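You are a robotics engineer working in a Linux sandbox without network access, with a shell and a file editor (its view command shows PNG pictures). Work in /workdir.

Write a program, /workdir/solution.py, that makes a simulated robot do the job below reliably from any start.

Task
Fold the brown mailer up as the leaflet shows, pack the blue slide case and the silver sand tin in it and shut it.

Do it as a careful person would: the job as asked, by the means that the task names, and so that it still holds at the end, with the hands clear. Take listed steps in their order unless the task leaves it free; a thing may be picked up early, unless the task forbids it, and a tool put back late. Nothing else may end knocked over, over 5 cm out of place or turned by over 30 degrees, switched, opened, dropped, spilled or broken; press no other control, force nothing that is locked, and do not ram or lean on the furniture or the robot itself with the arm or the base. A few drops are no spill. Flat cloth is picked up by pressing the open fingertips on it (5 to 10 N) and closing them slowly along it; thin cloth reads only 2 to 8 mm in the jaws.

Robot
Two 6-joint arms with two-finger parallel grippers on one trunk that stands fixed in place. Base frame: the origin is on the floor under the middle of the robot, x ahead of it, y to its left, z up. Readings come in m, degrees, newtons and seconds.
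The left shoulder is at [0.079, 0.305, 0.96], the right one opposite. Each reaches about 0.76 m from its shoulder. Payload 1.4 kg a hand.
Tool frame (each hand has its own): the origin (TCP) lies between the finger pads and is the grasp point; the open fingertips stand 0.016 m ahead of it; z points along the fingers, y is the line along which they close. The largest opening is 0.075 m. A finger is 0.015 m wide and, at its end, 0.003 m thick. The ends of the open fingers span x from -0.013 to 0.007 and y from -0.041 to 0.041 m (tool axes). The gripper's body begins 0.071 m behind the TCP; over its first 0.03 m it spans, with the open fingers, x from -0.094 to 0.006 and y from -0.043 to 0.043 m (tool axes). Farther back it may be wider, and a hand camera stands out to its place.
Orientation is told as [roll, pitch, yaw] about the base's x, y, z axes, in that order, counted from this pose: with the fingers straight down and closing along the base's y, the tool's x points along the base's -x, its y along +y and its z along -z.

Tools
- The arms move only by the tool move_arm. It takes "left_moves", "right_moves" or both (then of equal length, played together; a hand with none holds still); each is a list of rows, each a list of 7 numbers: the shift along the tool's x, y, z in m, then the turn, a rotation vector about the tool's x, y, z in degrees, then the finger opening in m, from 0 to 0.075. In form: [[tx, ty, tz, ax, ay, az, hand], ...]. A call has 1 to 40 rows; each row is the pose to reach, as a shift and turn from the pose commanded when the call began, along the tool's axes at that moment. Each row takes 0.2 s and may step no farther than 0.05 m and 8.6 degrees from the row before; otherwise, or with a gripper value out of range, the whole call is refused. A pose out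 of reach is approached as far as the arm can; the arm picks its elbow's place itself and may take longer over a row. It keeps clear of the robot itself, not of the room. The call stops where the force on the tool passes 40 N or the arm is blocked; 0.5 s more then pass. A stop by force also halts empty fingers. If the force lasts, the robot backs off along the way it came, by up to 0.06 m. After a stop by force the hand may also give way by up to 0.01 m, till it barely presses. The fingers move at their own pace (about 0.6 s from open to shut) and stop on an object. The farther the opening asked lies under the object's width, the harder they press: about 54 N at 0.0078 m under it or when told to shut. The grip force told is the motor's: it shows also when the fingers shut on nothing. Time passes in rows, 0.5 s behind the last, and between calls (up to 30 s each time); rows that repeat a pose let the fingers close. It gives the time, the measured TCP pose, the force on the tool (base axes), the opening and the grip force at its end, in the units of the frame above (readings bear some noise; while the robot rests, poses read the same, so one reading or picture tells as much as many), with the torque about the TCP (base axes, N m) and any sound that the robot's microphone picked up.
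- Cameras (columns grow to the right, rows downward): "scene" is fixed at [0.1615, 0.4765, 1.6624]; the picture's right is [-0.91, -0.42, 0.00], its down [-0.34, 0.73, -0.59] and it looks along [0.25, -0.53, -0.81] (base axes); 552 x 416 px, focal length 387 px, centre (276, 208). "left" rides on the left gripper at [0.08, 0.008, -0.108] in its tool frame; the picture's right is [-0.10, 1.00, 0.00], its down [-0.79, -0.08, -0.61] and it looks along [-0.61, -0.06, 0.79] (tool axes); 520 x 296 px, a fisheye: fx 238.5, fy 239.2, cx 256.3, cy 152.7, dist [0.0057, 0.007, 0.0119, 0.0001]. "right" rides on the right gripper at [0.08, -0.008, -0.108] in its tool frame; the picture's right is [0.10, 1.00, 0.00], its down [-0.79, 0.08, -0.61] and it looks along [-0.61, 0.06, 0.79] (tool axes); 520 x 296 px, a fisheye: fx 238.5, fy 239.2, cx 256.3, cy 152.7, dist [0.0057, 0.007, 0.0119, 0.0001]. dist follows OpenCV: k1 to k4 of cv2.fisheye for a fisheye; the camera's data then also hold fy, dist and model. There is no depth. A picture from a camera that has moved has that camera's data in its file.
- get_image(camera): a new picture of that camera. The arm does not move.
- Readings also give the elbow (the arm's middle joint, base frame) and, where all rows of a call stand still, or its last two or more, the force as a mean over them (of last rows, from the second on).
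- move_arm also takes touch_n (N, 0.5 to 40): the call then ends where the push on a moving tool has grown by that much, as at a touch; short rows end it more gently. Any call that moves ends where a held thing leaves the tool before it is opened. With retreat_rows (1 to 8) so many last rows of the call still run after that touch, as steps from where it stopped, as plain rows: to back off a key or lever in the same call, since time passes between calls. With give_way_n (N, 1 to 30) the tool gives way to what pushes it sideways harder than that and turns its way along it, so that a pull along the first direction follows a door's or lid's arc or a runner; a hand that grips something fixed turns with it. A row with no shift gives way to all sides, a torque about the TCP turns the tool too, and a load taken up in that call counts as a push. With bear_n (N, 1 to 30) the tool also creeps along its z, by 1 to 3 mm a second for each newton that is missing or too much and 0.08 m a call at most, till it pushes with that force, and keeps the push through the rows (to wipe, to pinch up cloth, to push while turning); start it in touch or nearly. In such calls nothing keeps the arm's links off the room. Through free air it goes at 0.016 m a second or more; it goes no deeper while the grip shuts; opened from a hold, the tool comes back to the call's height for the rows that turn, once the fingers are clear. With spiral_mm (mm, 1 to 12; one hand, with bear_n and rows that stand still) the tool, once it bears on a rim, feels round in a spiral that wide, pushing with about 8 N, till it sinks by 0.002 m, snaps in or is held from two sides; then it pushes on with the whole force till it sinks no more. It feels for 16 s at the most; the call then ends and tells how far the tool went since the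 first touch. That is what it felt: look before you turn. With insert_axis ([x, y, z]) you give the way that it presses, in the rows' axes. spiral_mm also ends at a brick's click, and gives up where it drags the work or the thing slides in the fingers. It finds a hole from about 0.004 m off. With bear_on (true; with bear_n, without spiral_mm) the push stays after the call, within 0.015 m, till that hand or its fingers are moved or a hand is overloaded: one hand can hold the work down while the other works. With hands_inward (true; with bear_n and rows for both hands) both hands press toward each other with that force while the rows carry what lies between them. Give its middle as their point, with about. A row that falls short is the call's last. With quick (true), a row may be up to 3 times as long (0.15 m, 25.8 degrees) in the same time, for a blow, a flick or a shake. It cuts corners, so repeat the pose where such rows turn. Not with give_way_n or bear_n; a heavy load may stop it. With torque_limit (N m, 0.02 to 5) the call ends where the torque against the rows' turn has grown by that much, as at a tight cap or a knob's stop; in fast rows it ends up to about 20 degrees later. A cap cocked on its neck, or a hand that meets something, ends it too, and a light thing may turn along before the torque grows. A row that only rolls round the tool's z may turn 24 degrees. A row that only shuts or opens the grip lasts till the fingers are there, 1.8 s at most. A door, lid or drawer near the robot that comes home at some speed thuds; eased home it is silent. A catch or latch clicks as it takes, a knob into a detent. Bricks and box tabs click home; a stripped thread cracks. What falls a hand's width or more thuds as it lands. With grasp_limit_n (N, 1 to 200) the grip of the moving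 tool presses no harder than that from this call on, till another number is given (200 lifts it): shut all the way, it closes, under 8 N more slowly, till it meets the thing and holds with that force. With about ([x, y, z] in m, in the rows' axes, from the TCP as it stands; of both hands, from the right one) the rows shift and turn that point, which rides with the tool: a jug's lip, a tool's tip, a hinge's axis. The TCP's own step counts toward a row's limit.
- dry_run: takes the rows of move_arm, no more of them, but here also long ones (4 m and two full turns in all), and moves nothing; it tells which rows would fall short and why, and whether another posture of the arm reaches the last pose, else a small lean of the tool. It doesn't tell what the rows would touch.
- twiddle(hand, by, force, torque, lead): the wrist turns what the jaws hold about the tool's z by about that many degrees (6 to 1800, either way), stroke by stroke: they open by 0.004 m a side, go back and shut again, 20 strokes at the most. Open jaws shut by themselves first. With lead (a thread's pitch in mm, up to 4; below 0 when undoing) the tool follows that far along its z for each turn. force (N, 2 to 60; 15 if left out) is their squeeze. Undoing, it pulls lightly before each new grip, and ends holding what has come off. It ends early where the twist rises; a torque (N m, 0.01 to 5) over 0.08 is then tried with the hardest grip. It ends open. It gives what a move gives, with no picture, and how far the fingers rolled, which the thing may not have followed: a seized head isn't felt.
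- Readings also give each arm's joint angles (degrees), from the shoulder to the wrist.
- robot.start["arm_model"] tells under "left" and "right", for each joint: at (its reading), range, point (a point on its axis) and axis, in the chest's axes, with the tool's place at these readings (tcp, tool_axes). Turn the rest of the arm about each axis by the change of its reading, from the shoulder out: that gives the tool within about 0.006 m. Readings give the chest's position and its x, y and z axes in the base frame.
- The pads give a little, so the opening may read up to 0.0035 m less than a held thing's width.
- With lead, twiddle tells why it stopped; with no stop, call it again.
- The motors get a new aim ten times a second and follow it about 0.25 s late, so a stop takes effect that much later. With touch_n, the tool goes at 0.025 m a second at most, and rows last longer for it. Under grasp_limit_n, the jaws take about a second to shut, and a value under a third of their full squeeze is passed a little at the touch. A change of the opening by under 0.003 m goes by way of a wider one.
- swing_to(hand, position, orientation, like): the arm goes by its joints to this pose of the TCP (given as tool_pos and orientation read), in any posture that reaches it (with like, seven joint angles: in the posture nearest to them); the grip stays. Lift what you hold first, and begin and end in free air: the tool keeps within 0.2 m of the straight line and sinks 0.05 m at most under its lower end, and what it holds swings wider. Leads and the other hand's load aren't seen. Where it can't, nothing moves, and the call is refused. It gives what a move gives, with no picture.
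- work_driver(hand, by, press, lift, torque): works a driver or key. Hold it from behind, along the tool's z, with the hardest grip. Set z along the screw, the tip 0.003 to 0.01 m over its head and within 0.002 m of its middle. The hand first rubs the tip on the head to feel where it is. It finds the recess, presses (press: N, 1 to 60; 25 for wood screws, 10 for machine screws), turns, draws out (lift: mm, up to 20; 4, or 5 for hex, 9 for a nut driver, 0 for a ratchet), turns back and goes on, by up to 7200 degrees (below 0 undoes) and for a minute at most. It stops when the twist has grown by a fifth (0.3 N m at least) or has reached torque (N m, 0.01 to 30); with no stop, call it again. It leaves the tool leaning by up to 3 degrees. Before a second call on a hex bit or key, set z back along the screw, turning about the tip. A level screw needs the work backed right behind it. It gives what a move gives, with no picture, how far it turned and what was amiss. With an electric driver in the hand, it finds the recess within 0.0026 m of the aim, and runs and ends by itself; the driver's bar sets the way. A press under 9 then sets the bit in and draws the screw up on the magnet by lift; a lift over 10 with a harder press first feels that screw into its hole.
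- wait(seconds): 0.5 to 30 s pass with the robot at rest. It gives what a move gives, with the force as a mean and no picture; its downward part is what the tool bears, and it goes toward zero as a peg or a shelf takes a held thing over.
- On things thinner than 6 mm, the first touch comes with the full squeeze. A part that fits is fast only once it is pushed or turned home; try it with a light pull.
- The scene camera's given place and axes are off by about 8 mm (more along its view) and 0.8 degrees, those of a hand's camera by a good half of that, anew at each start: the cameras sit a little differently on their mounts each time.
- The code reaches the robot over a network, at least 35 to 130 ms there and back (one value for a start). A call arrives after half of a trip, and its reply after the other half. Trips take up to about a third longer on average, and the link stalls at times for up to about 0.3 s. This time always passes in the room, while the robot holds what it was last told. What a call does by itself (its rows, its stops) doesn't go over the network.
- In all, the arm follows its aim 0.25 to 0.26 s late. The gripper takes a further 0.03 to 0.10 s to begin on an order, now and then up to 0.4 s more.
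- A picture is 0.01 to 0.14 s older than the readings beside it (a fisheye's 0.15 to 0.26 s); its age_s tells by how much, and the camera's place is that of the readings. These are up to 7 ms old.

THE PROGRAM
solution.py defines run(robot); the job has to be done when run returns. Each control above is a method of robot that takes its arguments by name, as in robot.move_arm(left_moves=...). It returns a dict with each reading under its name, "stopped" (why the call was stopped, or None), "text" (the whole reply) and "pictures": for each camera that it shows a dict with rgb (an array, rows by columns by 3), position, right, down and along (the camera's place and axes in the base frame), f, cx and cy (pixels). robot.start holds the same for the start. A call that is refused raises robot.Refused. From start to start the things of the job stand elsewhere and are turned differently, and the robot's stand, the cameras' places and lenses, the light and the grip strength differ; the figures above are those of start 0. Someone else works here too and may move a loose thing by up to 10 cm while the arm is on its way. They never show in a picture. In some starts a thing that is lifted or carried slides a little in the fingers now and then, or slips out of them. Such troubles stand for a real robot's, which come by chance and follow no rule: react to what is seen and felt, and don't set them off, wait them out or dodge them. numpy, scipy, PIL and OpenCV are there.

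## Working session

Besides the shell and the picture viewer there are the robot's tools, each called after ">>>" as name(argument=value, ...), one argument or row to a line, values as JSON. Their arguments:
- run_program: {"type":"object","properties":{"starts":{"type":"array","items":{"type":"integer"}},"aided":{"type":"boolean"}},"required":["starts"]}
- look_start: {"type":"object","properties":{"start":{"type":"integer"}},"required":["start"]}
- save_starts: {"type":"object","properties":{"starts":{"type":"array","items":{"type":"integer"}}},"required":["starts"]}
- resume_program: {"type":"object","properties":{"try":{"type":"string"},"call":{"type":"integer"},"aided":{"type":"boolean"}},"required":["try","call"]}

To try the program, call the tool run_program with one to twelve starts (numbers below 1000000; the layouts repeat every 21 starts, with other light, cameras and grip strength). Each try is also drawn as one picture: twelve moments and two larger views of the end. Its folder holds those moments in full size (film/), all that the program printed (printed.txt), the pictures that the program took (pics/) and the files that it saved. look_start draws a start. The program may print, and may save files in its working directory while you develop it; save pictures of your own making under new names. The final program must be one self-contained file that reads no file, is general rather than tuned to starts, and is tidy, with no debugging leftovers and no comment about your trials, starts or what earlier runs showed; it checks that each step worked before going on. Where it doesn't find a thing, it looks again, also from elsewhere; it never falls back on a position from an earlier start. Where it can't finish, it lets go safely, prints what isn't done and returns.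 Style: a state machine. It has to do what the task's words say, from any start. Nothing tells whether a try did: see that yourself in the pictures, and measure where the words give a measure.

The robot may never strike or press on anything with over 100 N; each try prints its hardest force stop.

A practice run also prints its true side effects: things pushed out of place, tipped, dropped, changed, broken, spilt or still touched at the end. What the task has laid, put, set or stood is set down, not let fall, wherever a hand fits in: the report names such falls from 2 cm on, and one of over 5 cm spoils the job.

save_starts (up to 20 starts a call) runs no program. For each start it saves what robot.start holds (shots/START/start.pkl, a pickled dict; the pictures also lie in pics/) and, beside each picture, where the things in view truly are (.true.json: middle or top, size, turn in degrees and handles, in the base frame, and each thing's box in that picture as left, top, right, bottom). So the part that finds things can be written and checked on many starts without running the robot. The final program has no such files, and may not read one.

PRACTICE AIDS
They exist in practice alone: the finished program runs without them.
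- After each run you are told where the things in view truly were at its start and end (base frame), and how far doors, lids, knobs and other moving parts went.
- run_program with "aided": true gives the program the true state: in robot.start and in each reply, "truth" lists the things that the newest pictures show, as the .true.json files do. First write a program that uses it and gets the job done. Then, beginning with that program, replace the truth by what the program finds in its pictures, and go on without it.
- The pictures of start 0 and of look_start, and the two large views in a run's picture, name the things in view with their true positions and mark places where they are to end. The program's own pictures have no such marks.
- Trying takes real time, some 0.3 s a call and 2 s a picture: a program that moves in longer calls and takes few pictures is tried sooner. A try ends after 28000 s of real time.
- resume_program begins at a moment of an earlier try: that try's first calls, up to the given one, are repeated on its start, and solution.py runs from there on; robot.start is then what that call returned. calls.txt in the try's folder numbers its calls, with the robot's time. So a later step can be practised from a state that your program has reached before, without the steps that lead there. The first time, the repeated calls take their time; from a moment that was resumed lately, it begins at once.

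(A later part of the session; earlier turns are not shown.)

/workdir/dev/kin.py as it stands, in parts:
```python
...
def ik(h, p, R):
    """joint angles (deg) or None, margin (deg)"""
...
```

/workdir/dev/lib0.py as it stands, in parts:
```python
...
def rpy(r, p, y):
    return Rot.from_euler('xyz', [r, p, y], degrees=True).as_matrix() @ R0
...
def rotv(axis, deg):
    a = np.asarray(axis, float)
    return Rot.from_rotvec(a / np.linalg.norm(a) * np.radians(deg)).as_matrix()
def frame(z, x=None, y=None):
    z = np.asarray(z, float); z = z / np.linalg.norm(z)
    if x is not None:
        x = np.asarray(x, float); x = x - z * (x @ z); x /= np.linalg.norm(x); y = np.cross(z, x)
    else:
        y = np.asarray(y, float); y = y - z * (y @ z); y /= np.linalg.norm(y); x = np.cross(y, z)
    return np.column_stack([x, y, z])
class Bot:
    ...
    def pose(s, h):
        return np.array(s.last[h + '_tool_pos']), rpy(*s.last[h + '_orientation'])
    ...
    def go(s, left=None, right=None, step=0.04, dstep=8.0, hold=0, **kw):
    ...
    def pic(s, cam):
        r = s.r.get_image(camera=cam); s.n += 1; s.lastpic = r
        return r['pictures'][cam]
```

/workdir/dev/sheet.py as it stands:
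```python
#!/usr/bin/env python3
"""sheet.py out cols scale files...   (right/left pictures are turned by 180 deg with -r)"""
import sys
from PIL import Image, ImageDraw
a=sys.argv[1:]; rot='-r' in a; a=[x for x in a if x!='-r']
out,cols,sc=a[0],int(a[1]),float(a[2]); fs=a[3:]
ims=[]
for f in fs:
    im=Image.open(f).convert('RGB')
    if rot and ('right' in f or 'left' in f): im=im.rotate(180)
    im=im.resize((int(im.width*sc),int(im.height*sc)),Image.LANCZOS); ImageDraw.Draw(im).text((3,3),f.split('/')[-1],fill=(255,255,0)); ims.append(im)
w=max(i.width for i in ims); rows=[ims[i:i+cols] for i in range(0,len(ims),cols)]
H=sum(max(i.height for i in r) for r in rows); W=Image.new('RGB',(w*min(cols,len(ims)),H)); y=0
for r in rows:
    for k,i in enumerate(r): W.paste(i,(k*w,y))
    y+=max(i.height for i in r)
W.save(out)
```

View /workdir/pics/a.png

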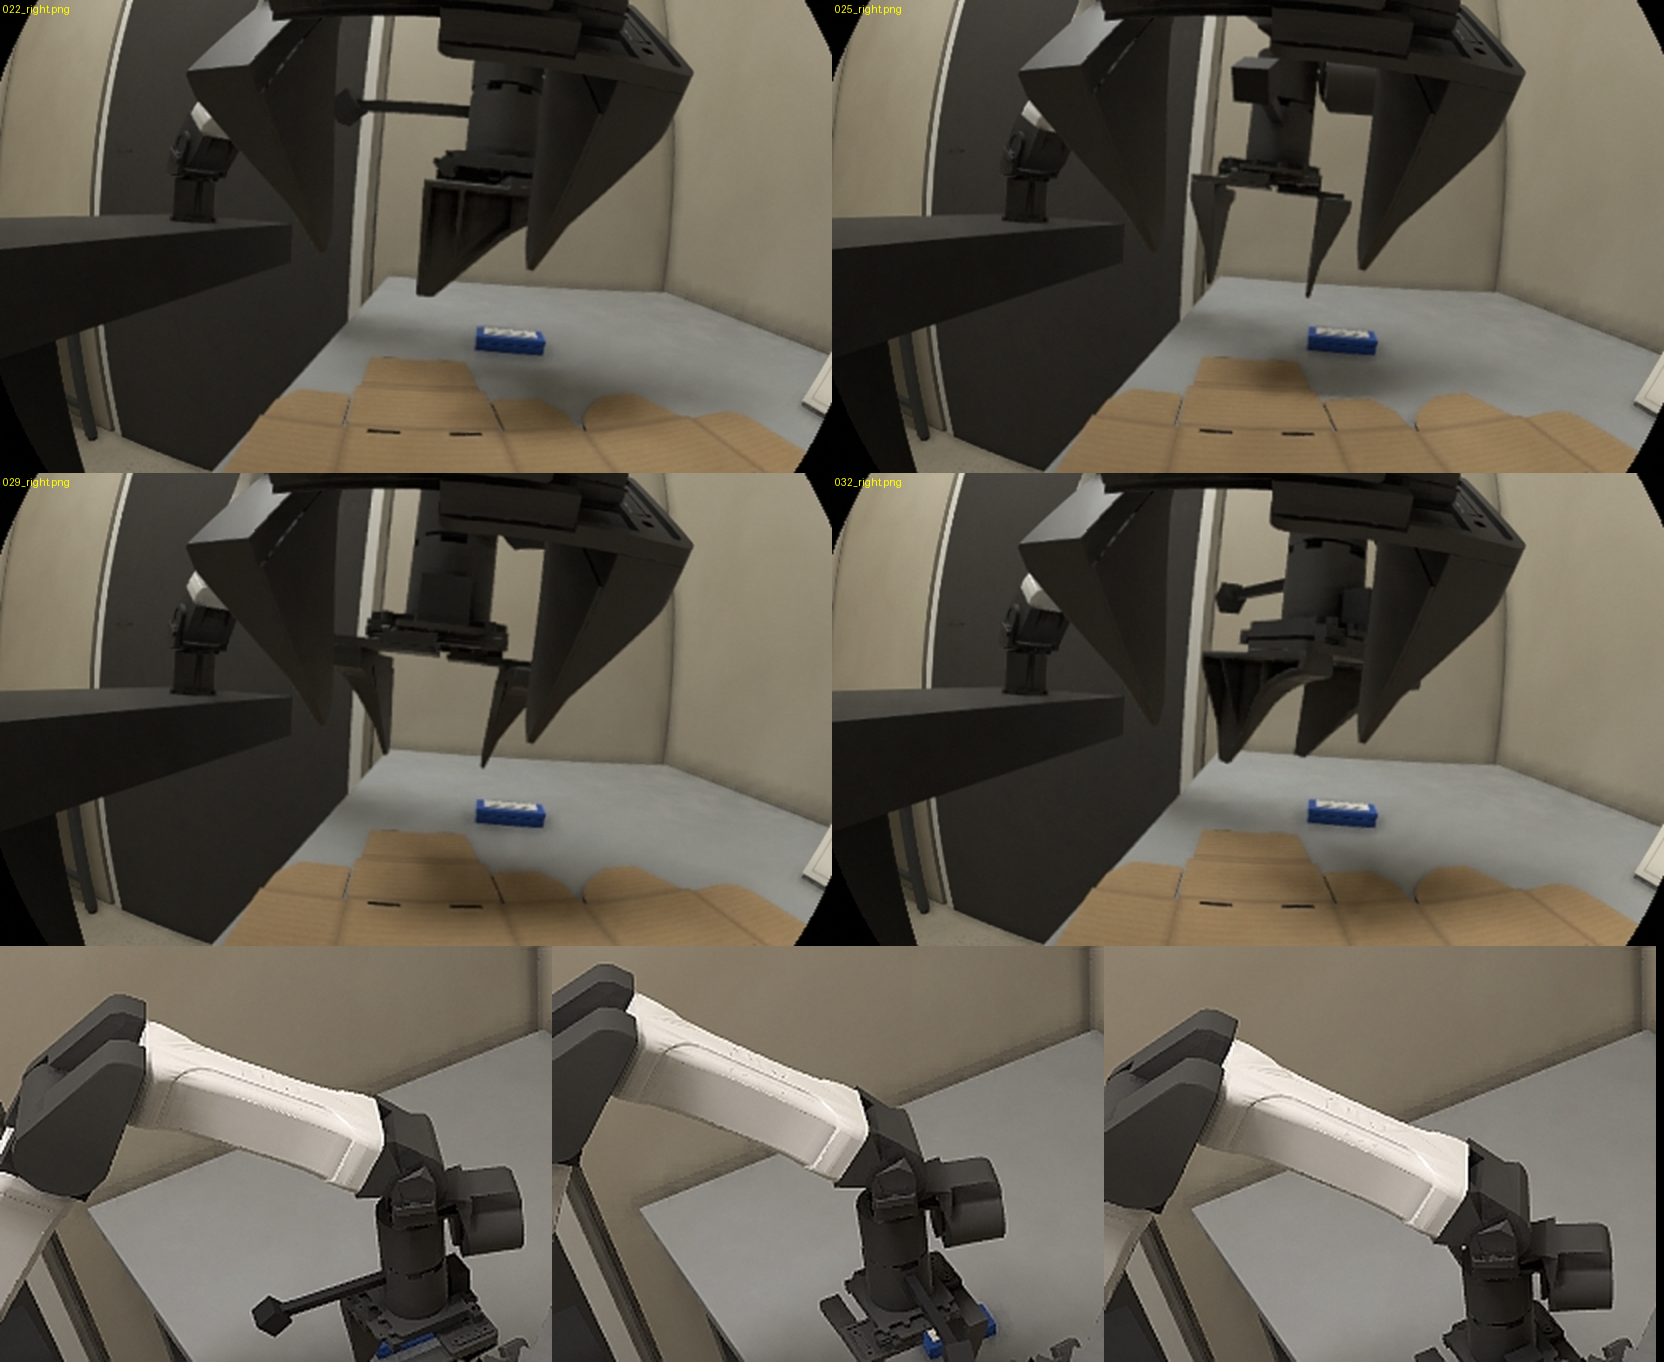

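```bash
cd /workdir/dev && cat > cam.py <<'E'
def cam_axes(c):
    A = np.array([c['right'], c['down'], c['along']], float)
    u, _, vt = np.linalg.svd(A)
    return u @ vt
def lens(c, X):
    if c.get('model') == 'fisheye':
        r = np.hypot(X[..., 0], X[..., 1]) + 1e-12; t = np.arctan2(r, X[..., 2]); k = c['dist']; t2 = t * t
        s = t * (1 + t2 * (k[0] + t2 * (k[1] + t2 * (k[2] + t2 * k[3])))) / r
        return np.stack([c['cx'] + c['f'] * s * X[..., 0], c['cy'] + c['fy'] * s * X[..., 1]], -1)
    z = np.maximum(X[..., 2], 1e-3)
    return np.stack([c['cx'] + c['f'] * X[..., 0] / z, c['cy'] + c['f'] * X[..., 1] / z], -1)
def project(c, P):
    return lens(c, (np.asarray(P, float) - c['position']) @ cam_axes(c).T)
def rays(c, uv):
    uv = np.asarray(uv, float)
    x = (uv[..., 0] - c['cx']) / c['f']; y = (uv[..., 1] - c['cy']) / c.get('fy', c['f'])
    if c.get('model') == 'fisheye':
        td = np.hypot(x, y) + 1e-12; t = td.copy(); k = c['dist']
        for _ in range(8):
            t2 = t * t; t = td / (1 + t2 * (k[0] + t2 * (k[1] + t2 * (k[2] + t2 * k[3]))))
        d = np.stack([np.sin(t) * x / td, np.sin(t) * y / td, np.cos(t)], -1)
    else:
        d = np.stack([x, y, np.ones_like(x)], -1); d /= np.linalg.norm(d, axis=-1, keepdims=True)
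    return d @ cam_axes(c)
def on_plane(c, uv, z):
    d = rays(c, uv); return c['position'] + d * ((z - c['position'][2]) / d[..., 2])[..., None]
E
cat > off.py <<'E'
import os
_d=os.path.dirname(os.path.abspath(__file__))
for _f in ('lib0.py','kin.py','cam.py'): exec(open(os.path.join(_d,_f)).read())
from PIL import Image, ImageDraw
def loadpic(f):
    f=f.replace('.png',''); c=json.load(open(f+'.json')); c={k:(np.array(v) if isinstance(v,list) else v) for k,v in c.items()}
    c['rgb']=np.array(Image.open(f+'.png').convert('RGB')); return c
def truth(s):
    n={}
    for c in ['scene','left','right']:
        for t in json.load(open(f'/workdir/shots/{s}/pics/000_{c}.true.json'))['things']: n[t['name']]=t
    return n
def ortho(c,o,ex,ey,xr,yr,res):
    xs=np.arange(xr[0],xr[1],res); ys=np.arange(yr[1],yr[0],-res); X,Y=np.meshgrid(xs,ys)
    uv=project(c,np.asarray(o)+X[...,None]*np.asarray(ex)+Y[...,None]*np.asarray(ey)).astype(np.float32)
    return cv2.remap(c['rgb'],uv[...,0],uv[...,1],cv2.INTER_CUBIC)
def grid(im,xr,yr,res,step,col=(0,255,0)):
    im=im.copy(); ov=im.copy()
    for x in np.arange(np.ceil(xr[0]/step)*step,xr[1],step):
        u=int(round((x-xr[0])/res)); cv2.line(ov,(u,0),(u,im.shape[0]),col,1); cv2.putText(im,str(int(round(x*1000))),(u+2,12),0,0.4,(255,255,0))
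    for y in np.arange(np.ceil(yr[0]/step)*step,yr[1],step):
        v=int(round((yr[1]-y)/res)); cv2.line(ov,(0,v),(im.shape[1],v),col,1); cv2.putText(im,str(int(round(y*1000))),(2,v-2),0,0.4,(255,255,0))
    return cv2.addWeighted(im,0.75,ov,0.25,0)
E
python3 - <<'E'
from off import *
ims=[]
for s in range(20):
    c=loadpic(f'../shots/{s}/pics/000_scene'); ims.append(grid(ortho(c,[0,0,0.74],[0,-1,0],[1,0,0],(-0.8,0.8),(0.0,1.15),0.004),(-0.8,0.8),(0,1.15),0.004,0.2))
Image.fromarray(np.vstack([np.hstack(ims[i*4:i*4+4]) for i in range(5)])).save('../pics/a.png')
E
```

```text
(no output)
```

View /workdir/pics/a.png

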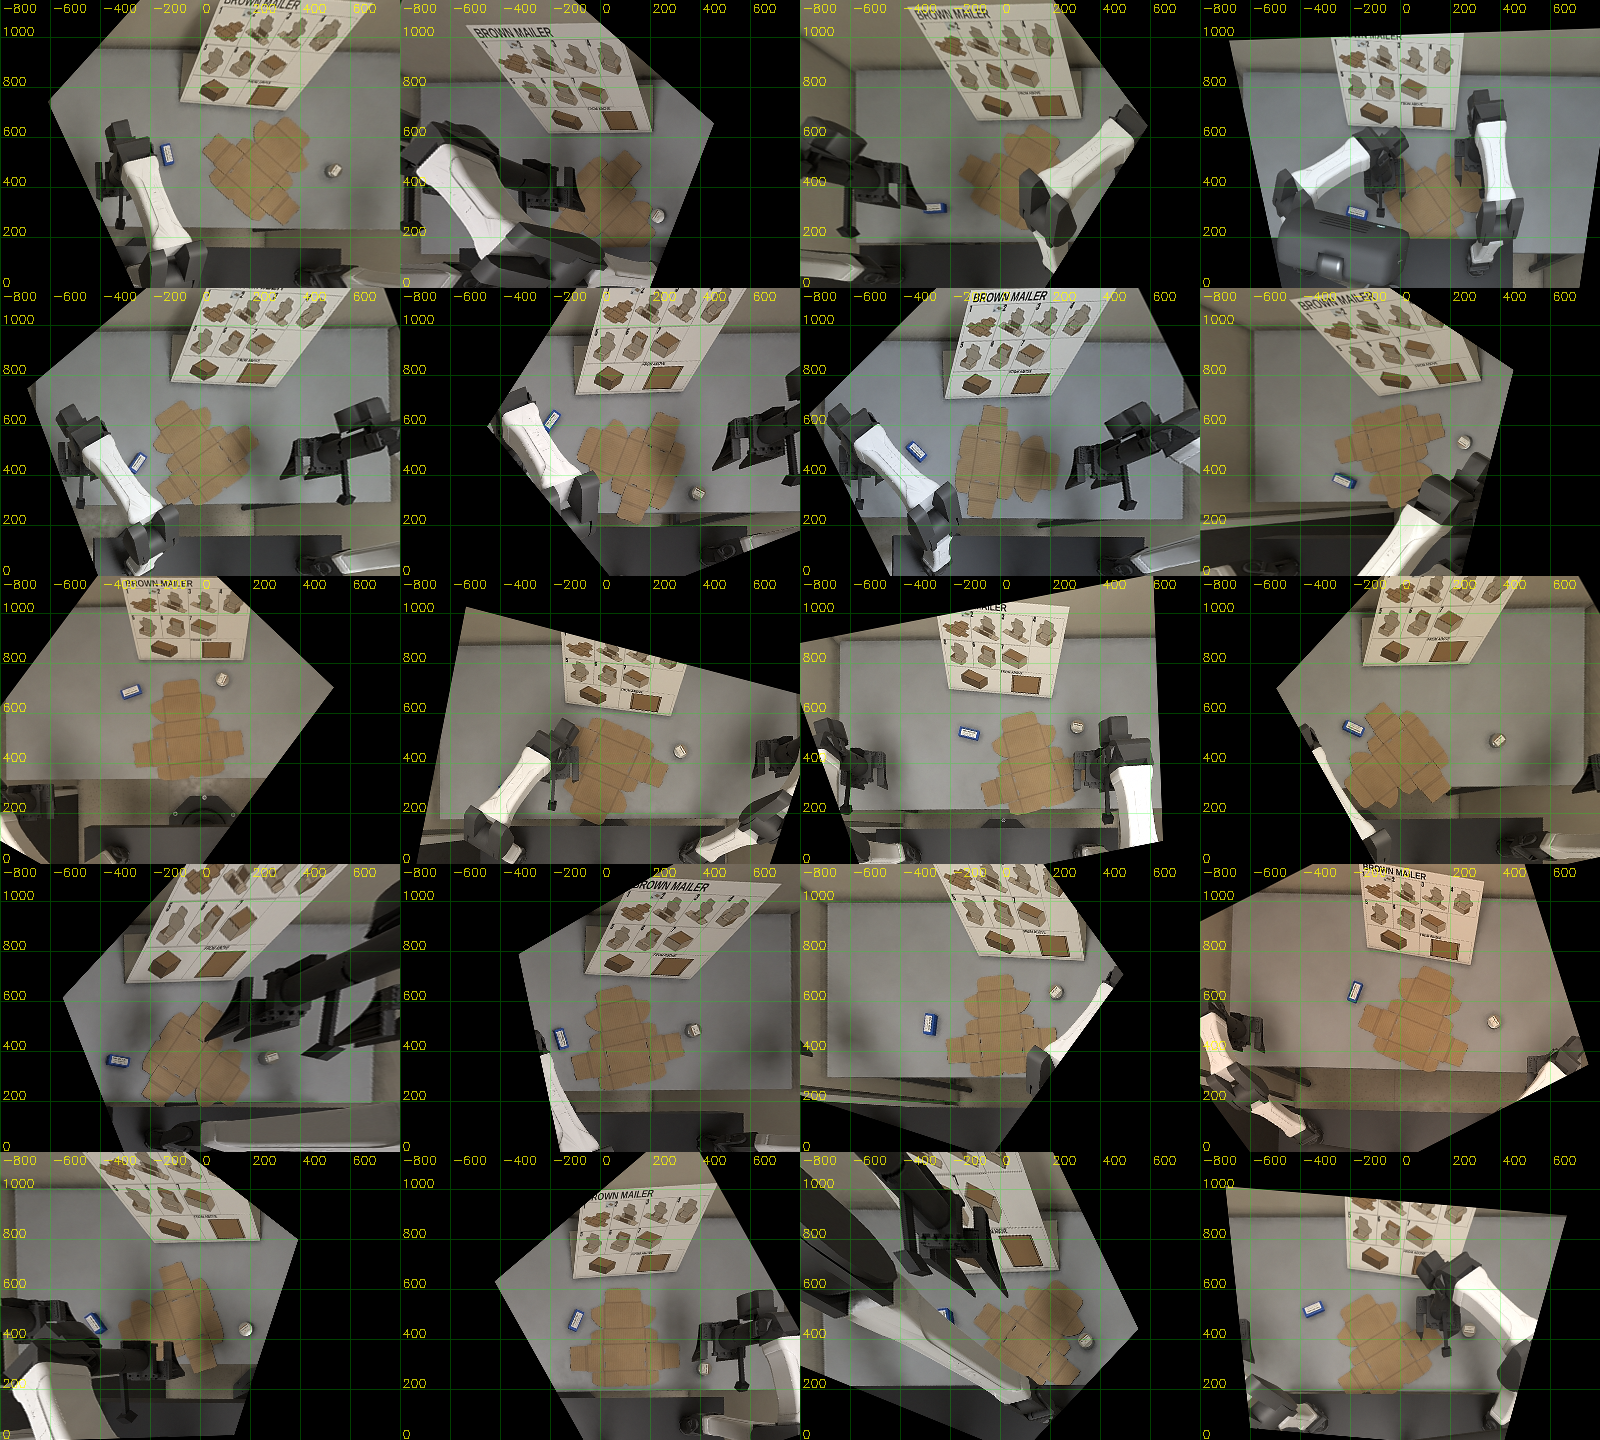

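```bash
cd /workdir/dev && python3 - <<'E'
from off import *
xr=(-0.24,0.24); yr=(-0.135,0.295); res=0.0005
def view(s):
    t=truth(s)['brown mailer']; y=np.radians(t['yaw']); c=loadpic(f'../shots/{s}/pics/000_scene')
    return ortho(c,[*t['centre'][:2],0.743],[np.cos(y),np.sin(y),0],[-np.sin(y),np.cos(y),0],xr,yr,res)
def chroma(im):
    f=im.astype(np.float32); g=(f[...,0]-f[...,2])/(f.sum(2)+30); lo,hi=np.percentile(g,[15,85]); return np.clip((g-lo)/(hi-lo),0,1).astype(np.float32)
S=[13,17,5,8,15,0,6,11,4,7]
V=[view(s) for s in S]; V+= [v[:,::-1].copy() for v in V]
ref=np.mean([chroma(v) for v in V],0)
for it in range(2):
    Hs=[]
    for v in V:
        H=np.eye(3,dtype=np.float32); a=cv2.GaussianBlur(cv2.resize(ref,None,fx=.25,fy=.25,interpolation=cv2.INTER_AREA),(0,0),1.5); b=cv2.GaussianBlur(cv2.resize(chroma(v),None,fx=.25,fy=.25,interpolation=cv2.INTER_AREA),(0,0),1.5)
        _,H=cv2.findTransformECC(a,b,H,cv2.MOTION_HOMOGRAPHY,(3,100,1e-6)); K=np.array([[4,0,1.5],[0,4,1.5],[0,0,1]]); Hs.append(K@H@np.linalg.inv(K))
    W=[cv2.warpPerspective(v,H,v.shape[1::-1],flags=cv2.WARP_INVERSE_MAP|cv2.INTER_CUBIC) for v,H in zip(V,Hs)]
    ref=np.mean([chroma(v) for v in W],0)
m=np.median(np.array(W,np.float32)/np.array([w[500:650,400:560].mean() for w in W])[:,None,None,None],0)
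m=np.clip((m-0.4)*230,0,255).astype(np.uint8); np.save('avg.npy',m)
m=cv2.resize(m[:,440:],None,fx=2,fy=2,interpolation=cv2.INTER_CUBIC)
Image.fromarray(grid(m,(-0.02,0.24),yr,res/2,0.02)).save('../pics/a.png')
E
```

```text
(no output)
```

View /workdir/pics/a.png

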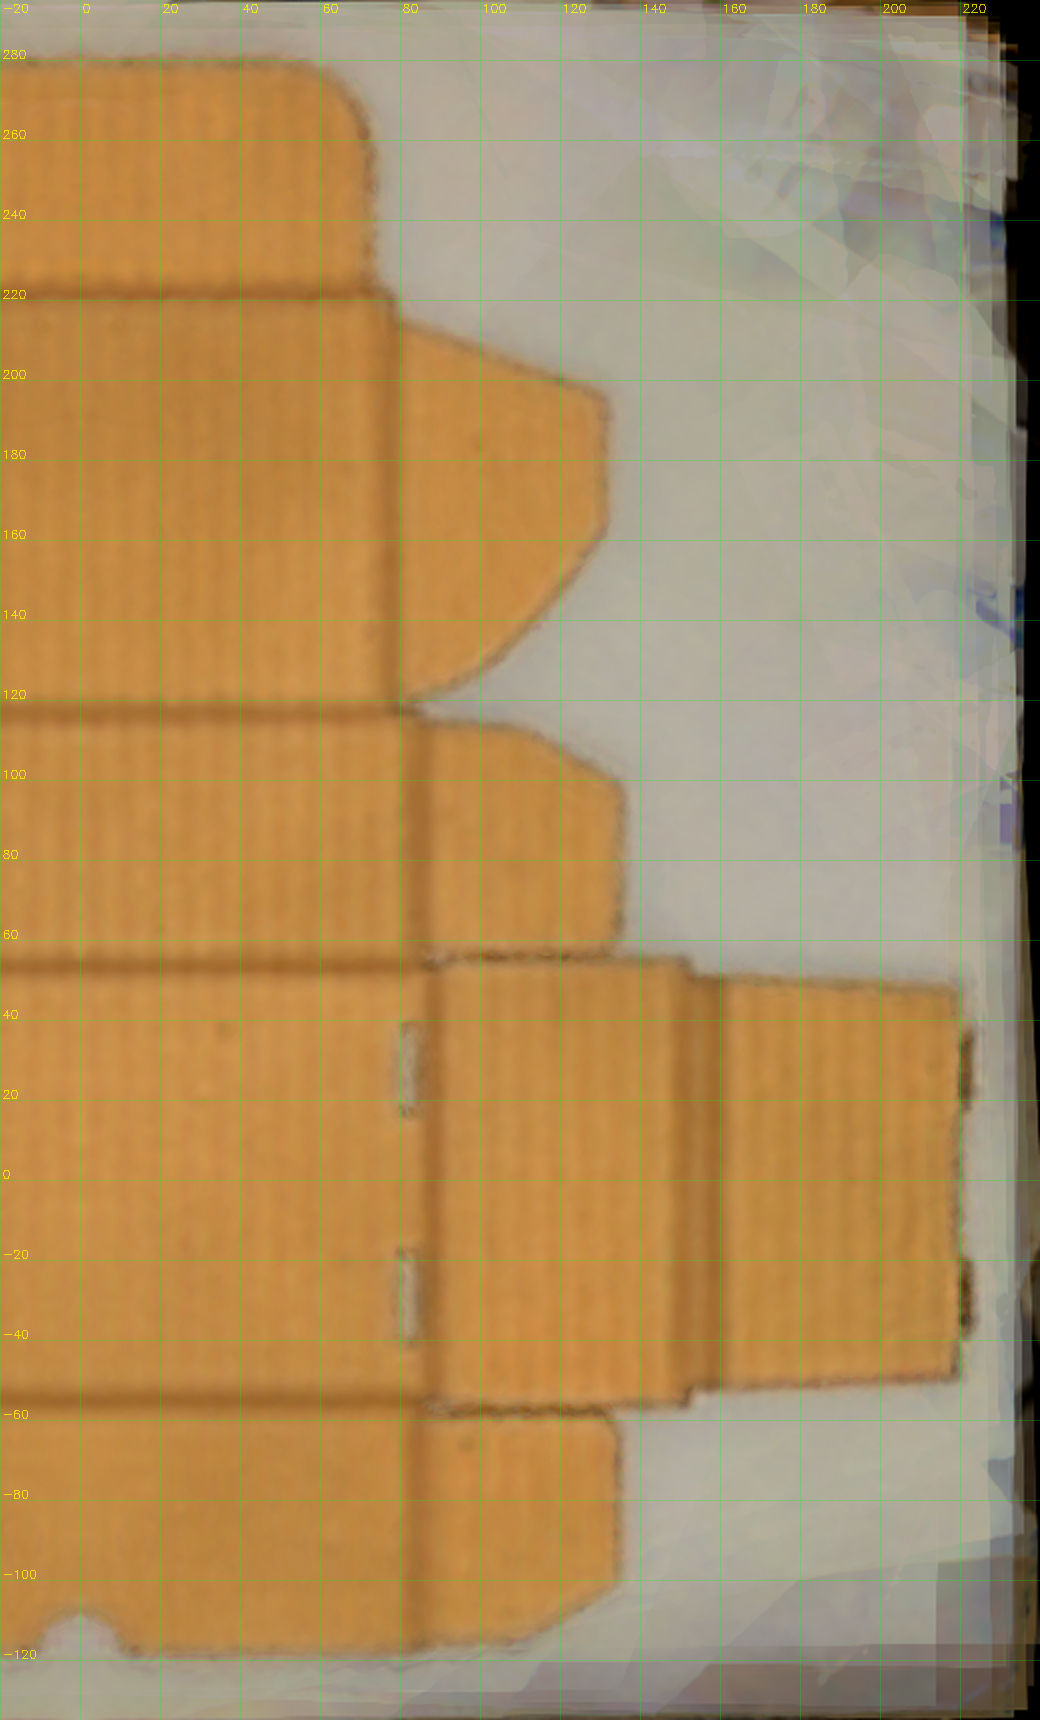

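```bash
cd /workdir/dev && python3 - <<'E'
from off import *
ims=[]
xr=(-0.11,0.11); zr=(-0.03,0.17); res=0.0003
for f,y in (('022',0.1386-0.04),('025',0.14-0.007)):
    c=loadpic(f'../runs/004_start14/pics/{f}_right'); im=ortho(c,[0.4005,y,0.85],[1,0,0],[0,0,1],xr,zr,res)
    im=(255*(im/255.)**0.5).astype(np.uint8); ims.append(grid(im,xr,zr,res,0.02))
Image.fromarray(np.hstack(ims)).save('../pics/a.png')
E
```

```text
(no output)
```

View /workdir/pics/a.png

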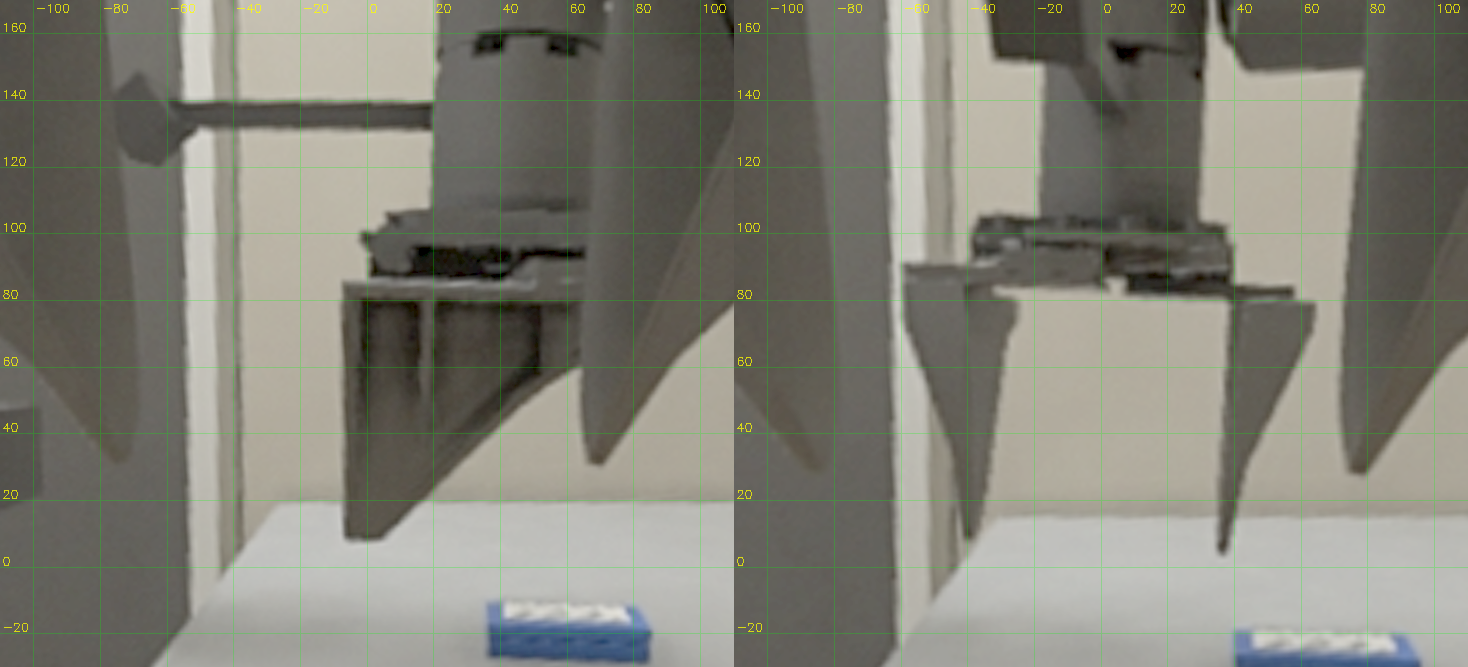

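```bash
cd /workdir/dev && cat > aid.py <<'E'
SHORT = {'front wall': 'F', 'back wall': 'B', 'lid': 'Lid', 'tuck flap': 'Tk', 'left lid wing': 'lW', 'right lid wing': 'rW',
         'left front ear': 'lFe', 'right front ear': 'rFe', 'left back ear': 'lBe', 'right back ear': 'rBe',
         'left outer wall': 'lO', 'left wall top': 'lT', 'left inner wall': 'lI', 'right outer wall': 'rO', 'right wall top': 'rT', 'right inner wall': 'rI'}
def tr(reply):
    return {t['name']: t for t in reply.get('truth', [])}
def angles(reply, only=None):
    T = tr(reply); m = T.get('brown mailer')
    s = '' if m is None else 'M%s y%.0f t%s ' % (m['centre'], m['yaw'], m['tilt'])
    return s + ' '.join('%s=%.0f' % (v, T['brown mailer ' + k]['now']) for k, v in SHORT.items() if 'brown mailer ' + k in T and abs(T['brown mailer ' + k]['now']) >= 0.5)
def true_frame(reply):
    m = tr(reply)['brown mailer']
    return np.array([*m['centre'][:2], 0.74]), rotv([0, 0, 1], m['yaw'])
def line(b, h, tag=''):
    p, R = b.pose(h)
    print(tag, h[0], 'p', np.round(p * 1000, 1), 'e', np.round((p - b.cmd[h][0]) * 1000, 1), 'F', b.last[h + '_force'], 'w %.1f' % (b.last[h + '_grip_width'] * 1000), '|', angles(b.last))
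E
cat > e2.py <<'E'
def run(robot):
    b = Bot(robot)
    b.pic('scene'); o, M = true_frame(b.lastpic); print(len(tr(b.lastpic)))
    W = lambda x, y, z: o + M @ np.array([x, y, z]) / 1000
    Rl = rpy(0, 0, -50) ; Rl = rotv([1,0,0],-15) @ Rl
    tipc = np.array([0.001, 0, 0.016])
    b.go(left=[(W(-30, 0, 120) - Rl @ tipc, Rl, 0.0), (W(-30, 0, 20) - Rl @ tipc, Rl, 0.0)], hold=2)
    for z in range(15, -16, -5):
        b.go(left=[(W(-30, 0, z) - Rl @ tipc, Rl, 0.0)], hold=2); line(b, 'left', 'z%d' % z)
    Rr = M @ frame([-np.sin(np.radians(60)), 0, -np.cos(np.radians(60))], x=[0, -1, 0]); tip = np.array([0.001, -0.040, 0.016])
    b.go(right=[(W(250, -20, 120) - Rr @ tip, Rr, 0.075), (W(250, -20, 25) - Rr @ tip, Rr, 0.075)], hold=2)
    for z in range(20, -11, -5):
        b.go(right=[(W(250, -20, z) - Rr @ tip, Rr)], hold=2); line(b, 'right', 'z%d' % z)
    b.pic('right')
    for x in range(240, 189, -10):
        b.go(right=[(W(x, -20, -10) - Rr @ tip, Rr)], hold=2, step=0.005); line(b, 'right', 'x%d' % x)
    b.pic('right')
    for z in range(-5, 31, 7):
        b.go(right=[(W(190, -20, z) - Rr @ tip, Rr)], hold=2); line(b, 'right', 'z%d' % z)
    b.pic('right'); b.pic('scene')
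E
cat lib0.py kin.py cam.py aid.py e2.py > ../solution.py
```

```text
(no output)
```

>>> run_program(
  starts=[13],
  aided=true,
)

```text
start 13: the program ran to its end; ended at 36 s after 33 calls; force stops 0; side effects: sample mailer is still touched; picture: runs/005_start13/film.png
truly, at the start (base frame, m): brown mailer middle [0.376, -0.113, 0.741], turned -78.0 degrees; blue slide case middle [0.445, 0.155, 0.749], turned -163.0 degrees; brown mailer inside top [0.38, -0.112, 0.743], turned -78.0 degrees; silver sand tin middle [0.474, -0.366, 0.749], turned 21.0 degrees; brown mailer right inner wall middle [0.416, -0.298, 0.741], turned to 0.0 degrees (shut 90.0, open 0.0); brown mailer left inner wall middle [0.335, 0.071, 0.741], turned to 0.0 degrees (shut 90.0, open 0.0); brown mailer right front ear middle [0.317, -0.237, 0.741], turned to -0.0 degrees (shut 90.0, open 0.0); brown mailer right wall top middle [0.409, -0.265, 0.741], turned to 0.0 degrees (shut 90.0, open 0.0); brown mailer right outer wall middle [0.401, -0.23, 0.741], turned to -0.0 degrees (shut 90.0, open 0.0); brown mailer left wall top middle [0.343, 0.038, 0.741], turned to 0.0 degrees (shut 90.0, open 0.0)
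truly, at the end (base frame, m): brown mailer middle [0.376, -0.113, 0.741], turned -78.0 degrees; blue slide case middle [0.445, 0.155, 0.749], turned -163.0 degrees; brown mailer inside top [0.38, -0.112, 0.743], turned -78.0 degrees; silver sand tin middle [0.487, -0.337, 0.749], turned -11.0 degrees; brown mailer right inner wall middle [0.416, -0.298, 0.742], turned to 0.0 degrees (shut 90.0, open 0.0); brown mailer right wall top middle [0.409, -0.265, 0.742], turned to -0.0 degrees (shut 90.0, open 0.0); brown mailer left outer wall middle [0.35, 0.004, 0.741], turned to 0.0 degrees (shut 90.0, open 0.0); brown mailer right outer wall middle [0.401, -0.231, 0.742], turned to 0.0 degrees (shut 90.0, open 0.0); brown mailer back wall middle [0.459, -0.095, 0.741], turned to 0.0 degrees (shut 90.0, open 0.0); brown mailer front wall middle [0.292, -0.132, 0.741], turned to 0.0 degrees (shut 90.0, open 0.0); brown mailer left back ear middle [0.435, 0.011, 0.742], turned to 0.0 degrees (shut 90.0, open 0.0); brown mailer left front ear middle [0.27, -0.025, 0.742], turned to 0.0 degrees (shut 90.0, open 0.0); brown mailer right front ear middle [0.317, -0.238, 0.742], turned to 0.0 degrees (shut 90.0, open 0.0); brown mailer left wall top middle [0.343, 0.038, 0.742], turned to -0.0 degrees (shut 90.0, open 0.0); brown mailer right back ear middle [0.481, -0.202, 0.742], turned to 0.0 degrees (shut 90.0, open 0.0); brown mailer left inner wall middle [0.335, 0.071, 0.742], turned to -0.0 degrees (shut 90.0, open 0.0)
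truly, parts that move: brown mailer right inner wall turns from 90 (shut) to 0 (open) degrees: 0 at the start, 0 to 0 on the way, 0 at the end; brown mailer left inner wall turns from 90 (shut) to 0 (open) degrees: 0 at the start, 0 to 0 on the way, -0 at the end; brown mailer right front ear turns from 90 (shut) to 0 (open) degrees: -0 at the start, -0 to -0 on the way, 0 at the end; brown mailer right wall top turns from 90 (shut) to 0 (open) degrees: 0 at the start, 0 to 0 on the way, -0 at the end; brown mailer right outer wall turns from 90 (shut) to 0 (open) degrees: -0 at the start, -0 to 0.1 on the way, 0 at the end; brown mailer left wall top turns from 90 (shut) to 0 (open) degrees: 0 at the start, 0 to 0 on the way, -0 at the end; brown mailer left outer wall turns from 90 (shut) to 0 (open) degrees: -0 at the start, -0 to -0 on the way, 0 at the end; brown mailer back wall turns from 90 (shut) to 0 (open) degrees: -0 at the start, -0 to -0 on the way, 0 at the end
818. ] e [0. 0. 0.] F [-3.7, 3.1, 1.1] w 75.0 | M[0.376, -0.113, 0.741] y-78 t0 
STOPPED None ['right hand out of reach, approached as far as the arm can: row 1 (row 1: joint 4 at its end (1 is at the shoulder); short by 0.019 m and 4.0 degrees)']
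z-10 r p [ 384.8 -380.8  807.8] e [0. 0. 0.] F [-4.2, 3.5, -0.2] w 75.0 | M[0.376, -0.113, 0.741] y-78 t0 
STOPPED None ['right hand out of reach, approached as far as the arm can: row 3 (row 3: joint 4 at its end (1 is at the shoulder); short by 0.005 m and 1.0 degrees)']
x240 r p [ 387.2 -372.1  800.1] e [0. 0. 0.] F [-2.7, 1.7, 0.7] w 75.0 | M[0.376, -0.113, 0.741] y-78 t0 
STOPPED None ['right hand out of reach, approached as far as the arm can: row 4 (row 4: joint 4 at its end (1 is at the shoulder); short by 0.004 m and 1.0 degrees)']
x230 r p [ 390.9 -359.5  790.5] e [0. 0. 0.] F [-3.9, 1.8, 0.5] w 75.0 | M[0.376, -0.113, 0.741] y-78 t0 
STOPPED None ['right hand out of reach, approached as far as the arm can: row 5 (row 5: joint 4 at its end (1 is at the shoulder); short by 0.003 m and 1.0 degrees)']
x220 r p [ 394.7 -339.1  780.7] e [0. 0. 0.] F [-6.2, 4.0, 2.3] w 74.9 | M[0.376, -0.113, 0.741] y-78 t0 
STOPPED None ['right hand out of reach, approached as far as the arm can: row 4 (row 4: joint 4 at its end (1 is at the shoulder); short by 0.004 m and 1.0 degrees)']
x210 r p [ 402.1 -324.   779.7] e [0. 0. 0.] F [-7.4, 2.2, 11.1] w 74.2 | M[0.376, -0.113, 0.741] y-78 t0 
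x200 r p [ 404.3 -307.6  778.7] e [ 6.6 -1.   6.1] F [-5.6, -5.3, 20.3] w 73.6 | M[0.376, -0.113, 0.741] y-78 t0 
x190 r p [ 396.  -293.3  782.2] e [0.4 3.5 9.6] F [4.0, -6.0, 13.0] w 74.1 | M[0.376, -0.113, 0.741] y-78 t0 
z-5 r p [ 395.  -292.9  783. ] e [-0.6  3.9  5.4] F [0.0, -2.5, 9.4] w 74.1 | M[0.376, -0.113, 0.741] y-78 t0 
z2 r p [ 393.5 -293.8  784.3] e [-2.1  3.  -0.3] F [3.0, -0.5, 2.8] w 74.6 | M[0.376, -0.113, 0.741] y-78 t0 
z9 r p [ 391.1 -296.   786.4] e [-4.5  0.8 -5.2] F [0.8, 0.6, -2.8] w 75.0 | M[0.376, -0.113, 0.741] y-78 t0 
z16 r p [ 391.  -295.8  791.3] e [-4.6  1.  -7.3] F [2.1, -0.6, -1.6] w 75.0 | M[0.376, -0.113, 0.741] y-78 t0 
z23 r p [ 390.2 -295.3  797.5] e [-5.4  1.5 -8.1] F [1.7, -0.4, -2.8] w 75.0 | M[0.376, -0.113, 0.741] y-78 t0 
STOPPED None ['right hand out of reach, approached as far as the arm can: row 1 (row 1: joint 4 at its end (1 is at the shoulder); short by 0.008 m and 0.0 degrees)']
z30 r p [ 390.2 -295.3  797.5] e [0. 0. 0.] F [2.7, -0.4, -3.1] w 75.0 | M[0.376, -0.113, 0.741] y-78 t0
```

```bash
cd /workdir; cut -c1-110 runs/005_start13/printed.txt | head -22; cd runs/005_start13/pics; python3 /workdir/dev/sheet.py /workdir/pics/a.png 2 1.3 -r $(ls *_right.png | tail -n 3) $(ls *_scene.png | tail -n 1)
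```

```text
10
z15 l p [370.3 -80.7 771.9] e [-0.1 -0.4  1.2] F [0.5, 0.0, 1.8] w 0.1 | M[0.376, -0.113, 0.741] y-78 t0 
z10 l p [370.9 -80.5 767.4] e [ 0.5 -0.2  1.7] F [0.0, -0.3, 1.6] w 0.1 | M[0.376, -0.113, 0.741] y-78 t0 
z5 l p [370.8 -79.4 762.1] e [0.4 0.9 1.4] F [0.6, 0.0, 0.8] w 0.1 | M[0.376, -0.113, 0.741] y-78 t0 
z0 l p [370.3 -79.6 760.4] e [-0.1  0.7  4.7] F [2.4, -1.8, 6.7] w 0.1 | M[0.376, -0.113, 0.741] y-78 t0 
z-5 l p [369.8 -79.6 759.3] e [-0.6  0.7  8.6] F [-2.2, 3.4, 10.9] w 0.1 | M[0.376, -0.113, 0.741] y-78 t0 
z-10 l p [369.  -79.8 758.1] e [-1.4  0.5 12.4] F [-3.9, 5.1, 17.4] w 0.1 | M[0.376, -0.113, 0.741] y-78 t0 
z-15 l p [368.6 -79.6 757. ] e [-1.8  0.7 16.3] F [-1.9, 4.3, 23.5] w 0.1 | M[0.376, -0.113, 0.741] y-78 t0 
STOPPED None ['right hand out of reach, approached as far as the arm can: row 3 (row 3: joint 4 at its end (1 
STOPPED None ['right hand out of reach, approached as far as the arm can: row 3 (row 3: joint 4 at its end (1 
z20 r p [ 350.2 -447.2  879.2] e [0. 0. 0.] F [-1.9, 2.9, -0.5] w 75.0 | M[0.376, -0.113, 0.741] y-78 t0 
STOPPED None ['right hand out of reach, approached as far as the arm can: row 1 (row 1: joint 4 at its end (1 
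z15 r p [ 359.7 -431.5  862.8] e [0. 0. 0.] F [-6.1, 5.4, -1.1] w 75.0 | M[0.376, -0.113, 0.741] y-78 t0 
STOPPED None ['right hand out of reach, approached as far as the arm can: row 1 (row 1: joint 4 at its end (1 
z10 r p [ 365.1 -416.9  851. ] e [0. 0. 0.] F [-4.0, 1.9, -0.2] w 75.0 | M[0.376, -0.113, 0.741] y-78 t0 
STOPPED None ['right hand out of reach, approached as far as the arm can: row 1 (row 1: joint 4 at its end (1 
z5 r p [ 370.2 -409.5  842.2] e [0. 0. 0.] F [-4.2, 3.2, -0.7] w 75.0 | M[0.376, -0.113, 0.741] y-78 t0 
STOPPED None ['right hand out of reach, approached as far as the arm can: row 1 (row 1: joint 4 at its end (1 
z0 r p [ 378.9 -395.7  825.9] e [0. 0. 0.] F [-4.8, 3.1, -0.7] w 75.0 | M[0.376, -0.113, 0.741] y-78 t0 
STOPPED None ['right hand out of reach, approached as far as the arm can: row 1 (row 1: joint 4 at its end (1 
z-5 r p [ 380.8 -386.4  818. ] e [0. 0. 0.] F [-3.7, 3.1, 1.1] w 75.0 | M[0.376, -0.113, 0.741] y-78 t0 
STOPPED None ['right hand out of reach, approached as far as the arm can: row 1 (row 1: joint 4 at its end (1 
```

View /workdir/pics/a.png

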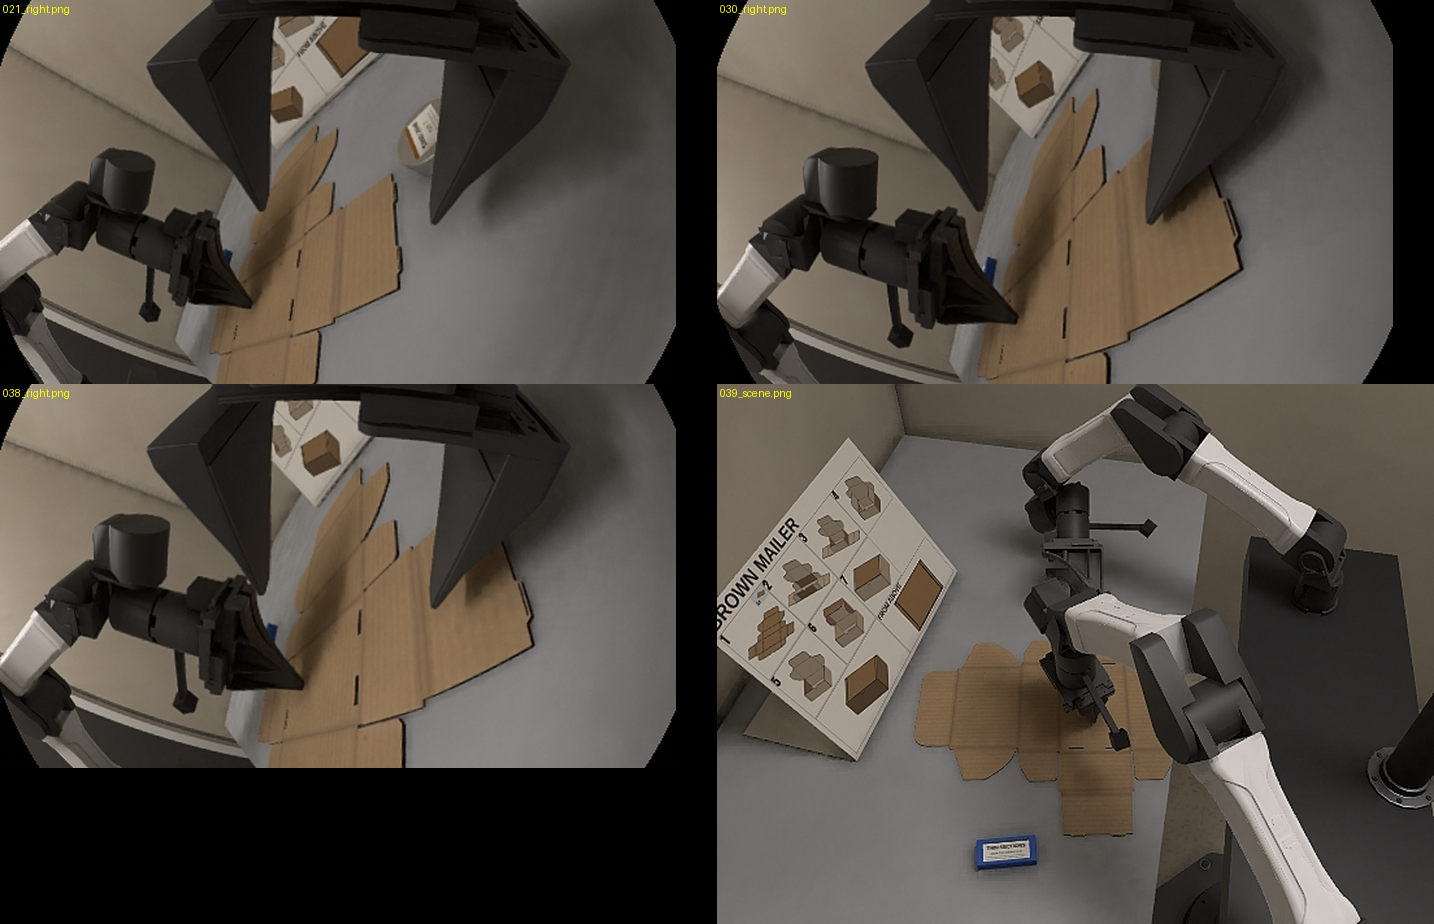

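```bash
cd /workdir/dev && cat > e2.py <<'E'
def tilt_dir(M, d, tilt, xdir):
    d = np.array([d[0], d[1], 0.0]); t = np.radians(tilt)
    return M @ frame(d * np.sin(t) - np.array([0, 0, np.cos(t)]), x=xdir)
def run(robot):
    b = Bot(robot)
    o, M = true_frame(robot.start)
    W = lambda x, y, z: o + M @ np.array([x, y, z]) / 1000
    Rl = tilt_dir(M, [1, 0], 25, [0, -1, 0])
    tipc = np.array([0.001, 0, 0.016])
    b.go(left=[(W(-60, 30, 120) - Rl @ tipc, Rl, 0.0), (W(-60, 30, 20) - Rl @ tipc, Rl, 0.0)])
    b.go(left=[(W(-60, 30, -10) - Rl @ tipc, Rl, 0.0)], hold=2, step=0.01); line(b, 'left')
    Rr = tilt_dir(M, [0, 1], 30, [1, 0, 0]); tip = np.array([0.001, 0.0385 * np.sign((Rr.T @ M[:, 1])[1] * -1), 0.016]); print(tip)
    P = lambda y, z: (W(45, y, z) - Rr @ tip, Rr, 0.075)
    b.go(right=[P(-130, 120), P(-130, 25)], hold=2); b.pic('right')
    for z in (8, 2, -4):
        b.go(right=[P(-130, z)], hold=2, step=0.005); line(b, 'right', 'z%d' % z)
    b.pic('right')
    for y in (-122, -115, -108):
        b.go(right=[P(y, -4)], hold=2, step=0.005); line(b, 'right', 'y%d' % y)
    b.pic('right')
    for a in (10, 20, 35, 50, 70, 90):
        r = 54 if a < 40 else 48; t = np.radians(a)
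        b.go(right=[P(-54 - r * np.cos(t), r * np.sin(t))], hold=2, step=0.005); line(b, 'right', 'a%d' % a)
        if a in (20, 50, 90): b.pic('right')
    b.go(right=[P(-120, 48)], hold=2, step=0.02); line(b, 'right', 'back')
    b.last = robot.wait(seconds=10); line(b, 'right', 'wait'); b.pic('right')
E
cat lib0.py kin.py cam.py aid.py e2.py > ../solution.py; python3 - <<'E'
exec(open('../solution.py').read())
o,M=np.array([0.417,-0.004,0.74]),rotv([0,0,1],-84); W = lambda x, y, z: o + M @ np.array([x, y, z]) / 1000
Rl = tilt_dir(M, [1, 0], 25, [0, -1, 0]); Rr = tilt_dir(M, [0, 1], 30, [1, 0, 0])
for z in (120,0): print(ik('left',W(-60,30,z+16),Rl), ik('right',W(45,-110,z+30),Rr))
E
```

```text
(array([21.7903, 39.8825, 78.4633, 49.3885, 68.0453, 30.1783]), np.float64(38.61153304553685)) (array([ 59.0174,  11.3133, 119.5515,  29.9822, 113.5412, -41.0096]), np.float64(55.44854491390646))
(array([21.7903, 51.612 , 87.2084, 28.9138, 68.0453, 30.1783]), np.float64(59.08623658692866)) (array([ 59.0174,  29.5783, 128.8097,   2.4589, 113.5412, -41.0096]), np.float64(46.19030223749368))
```

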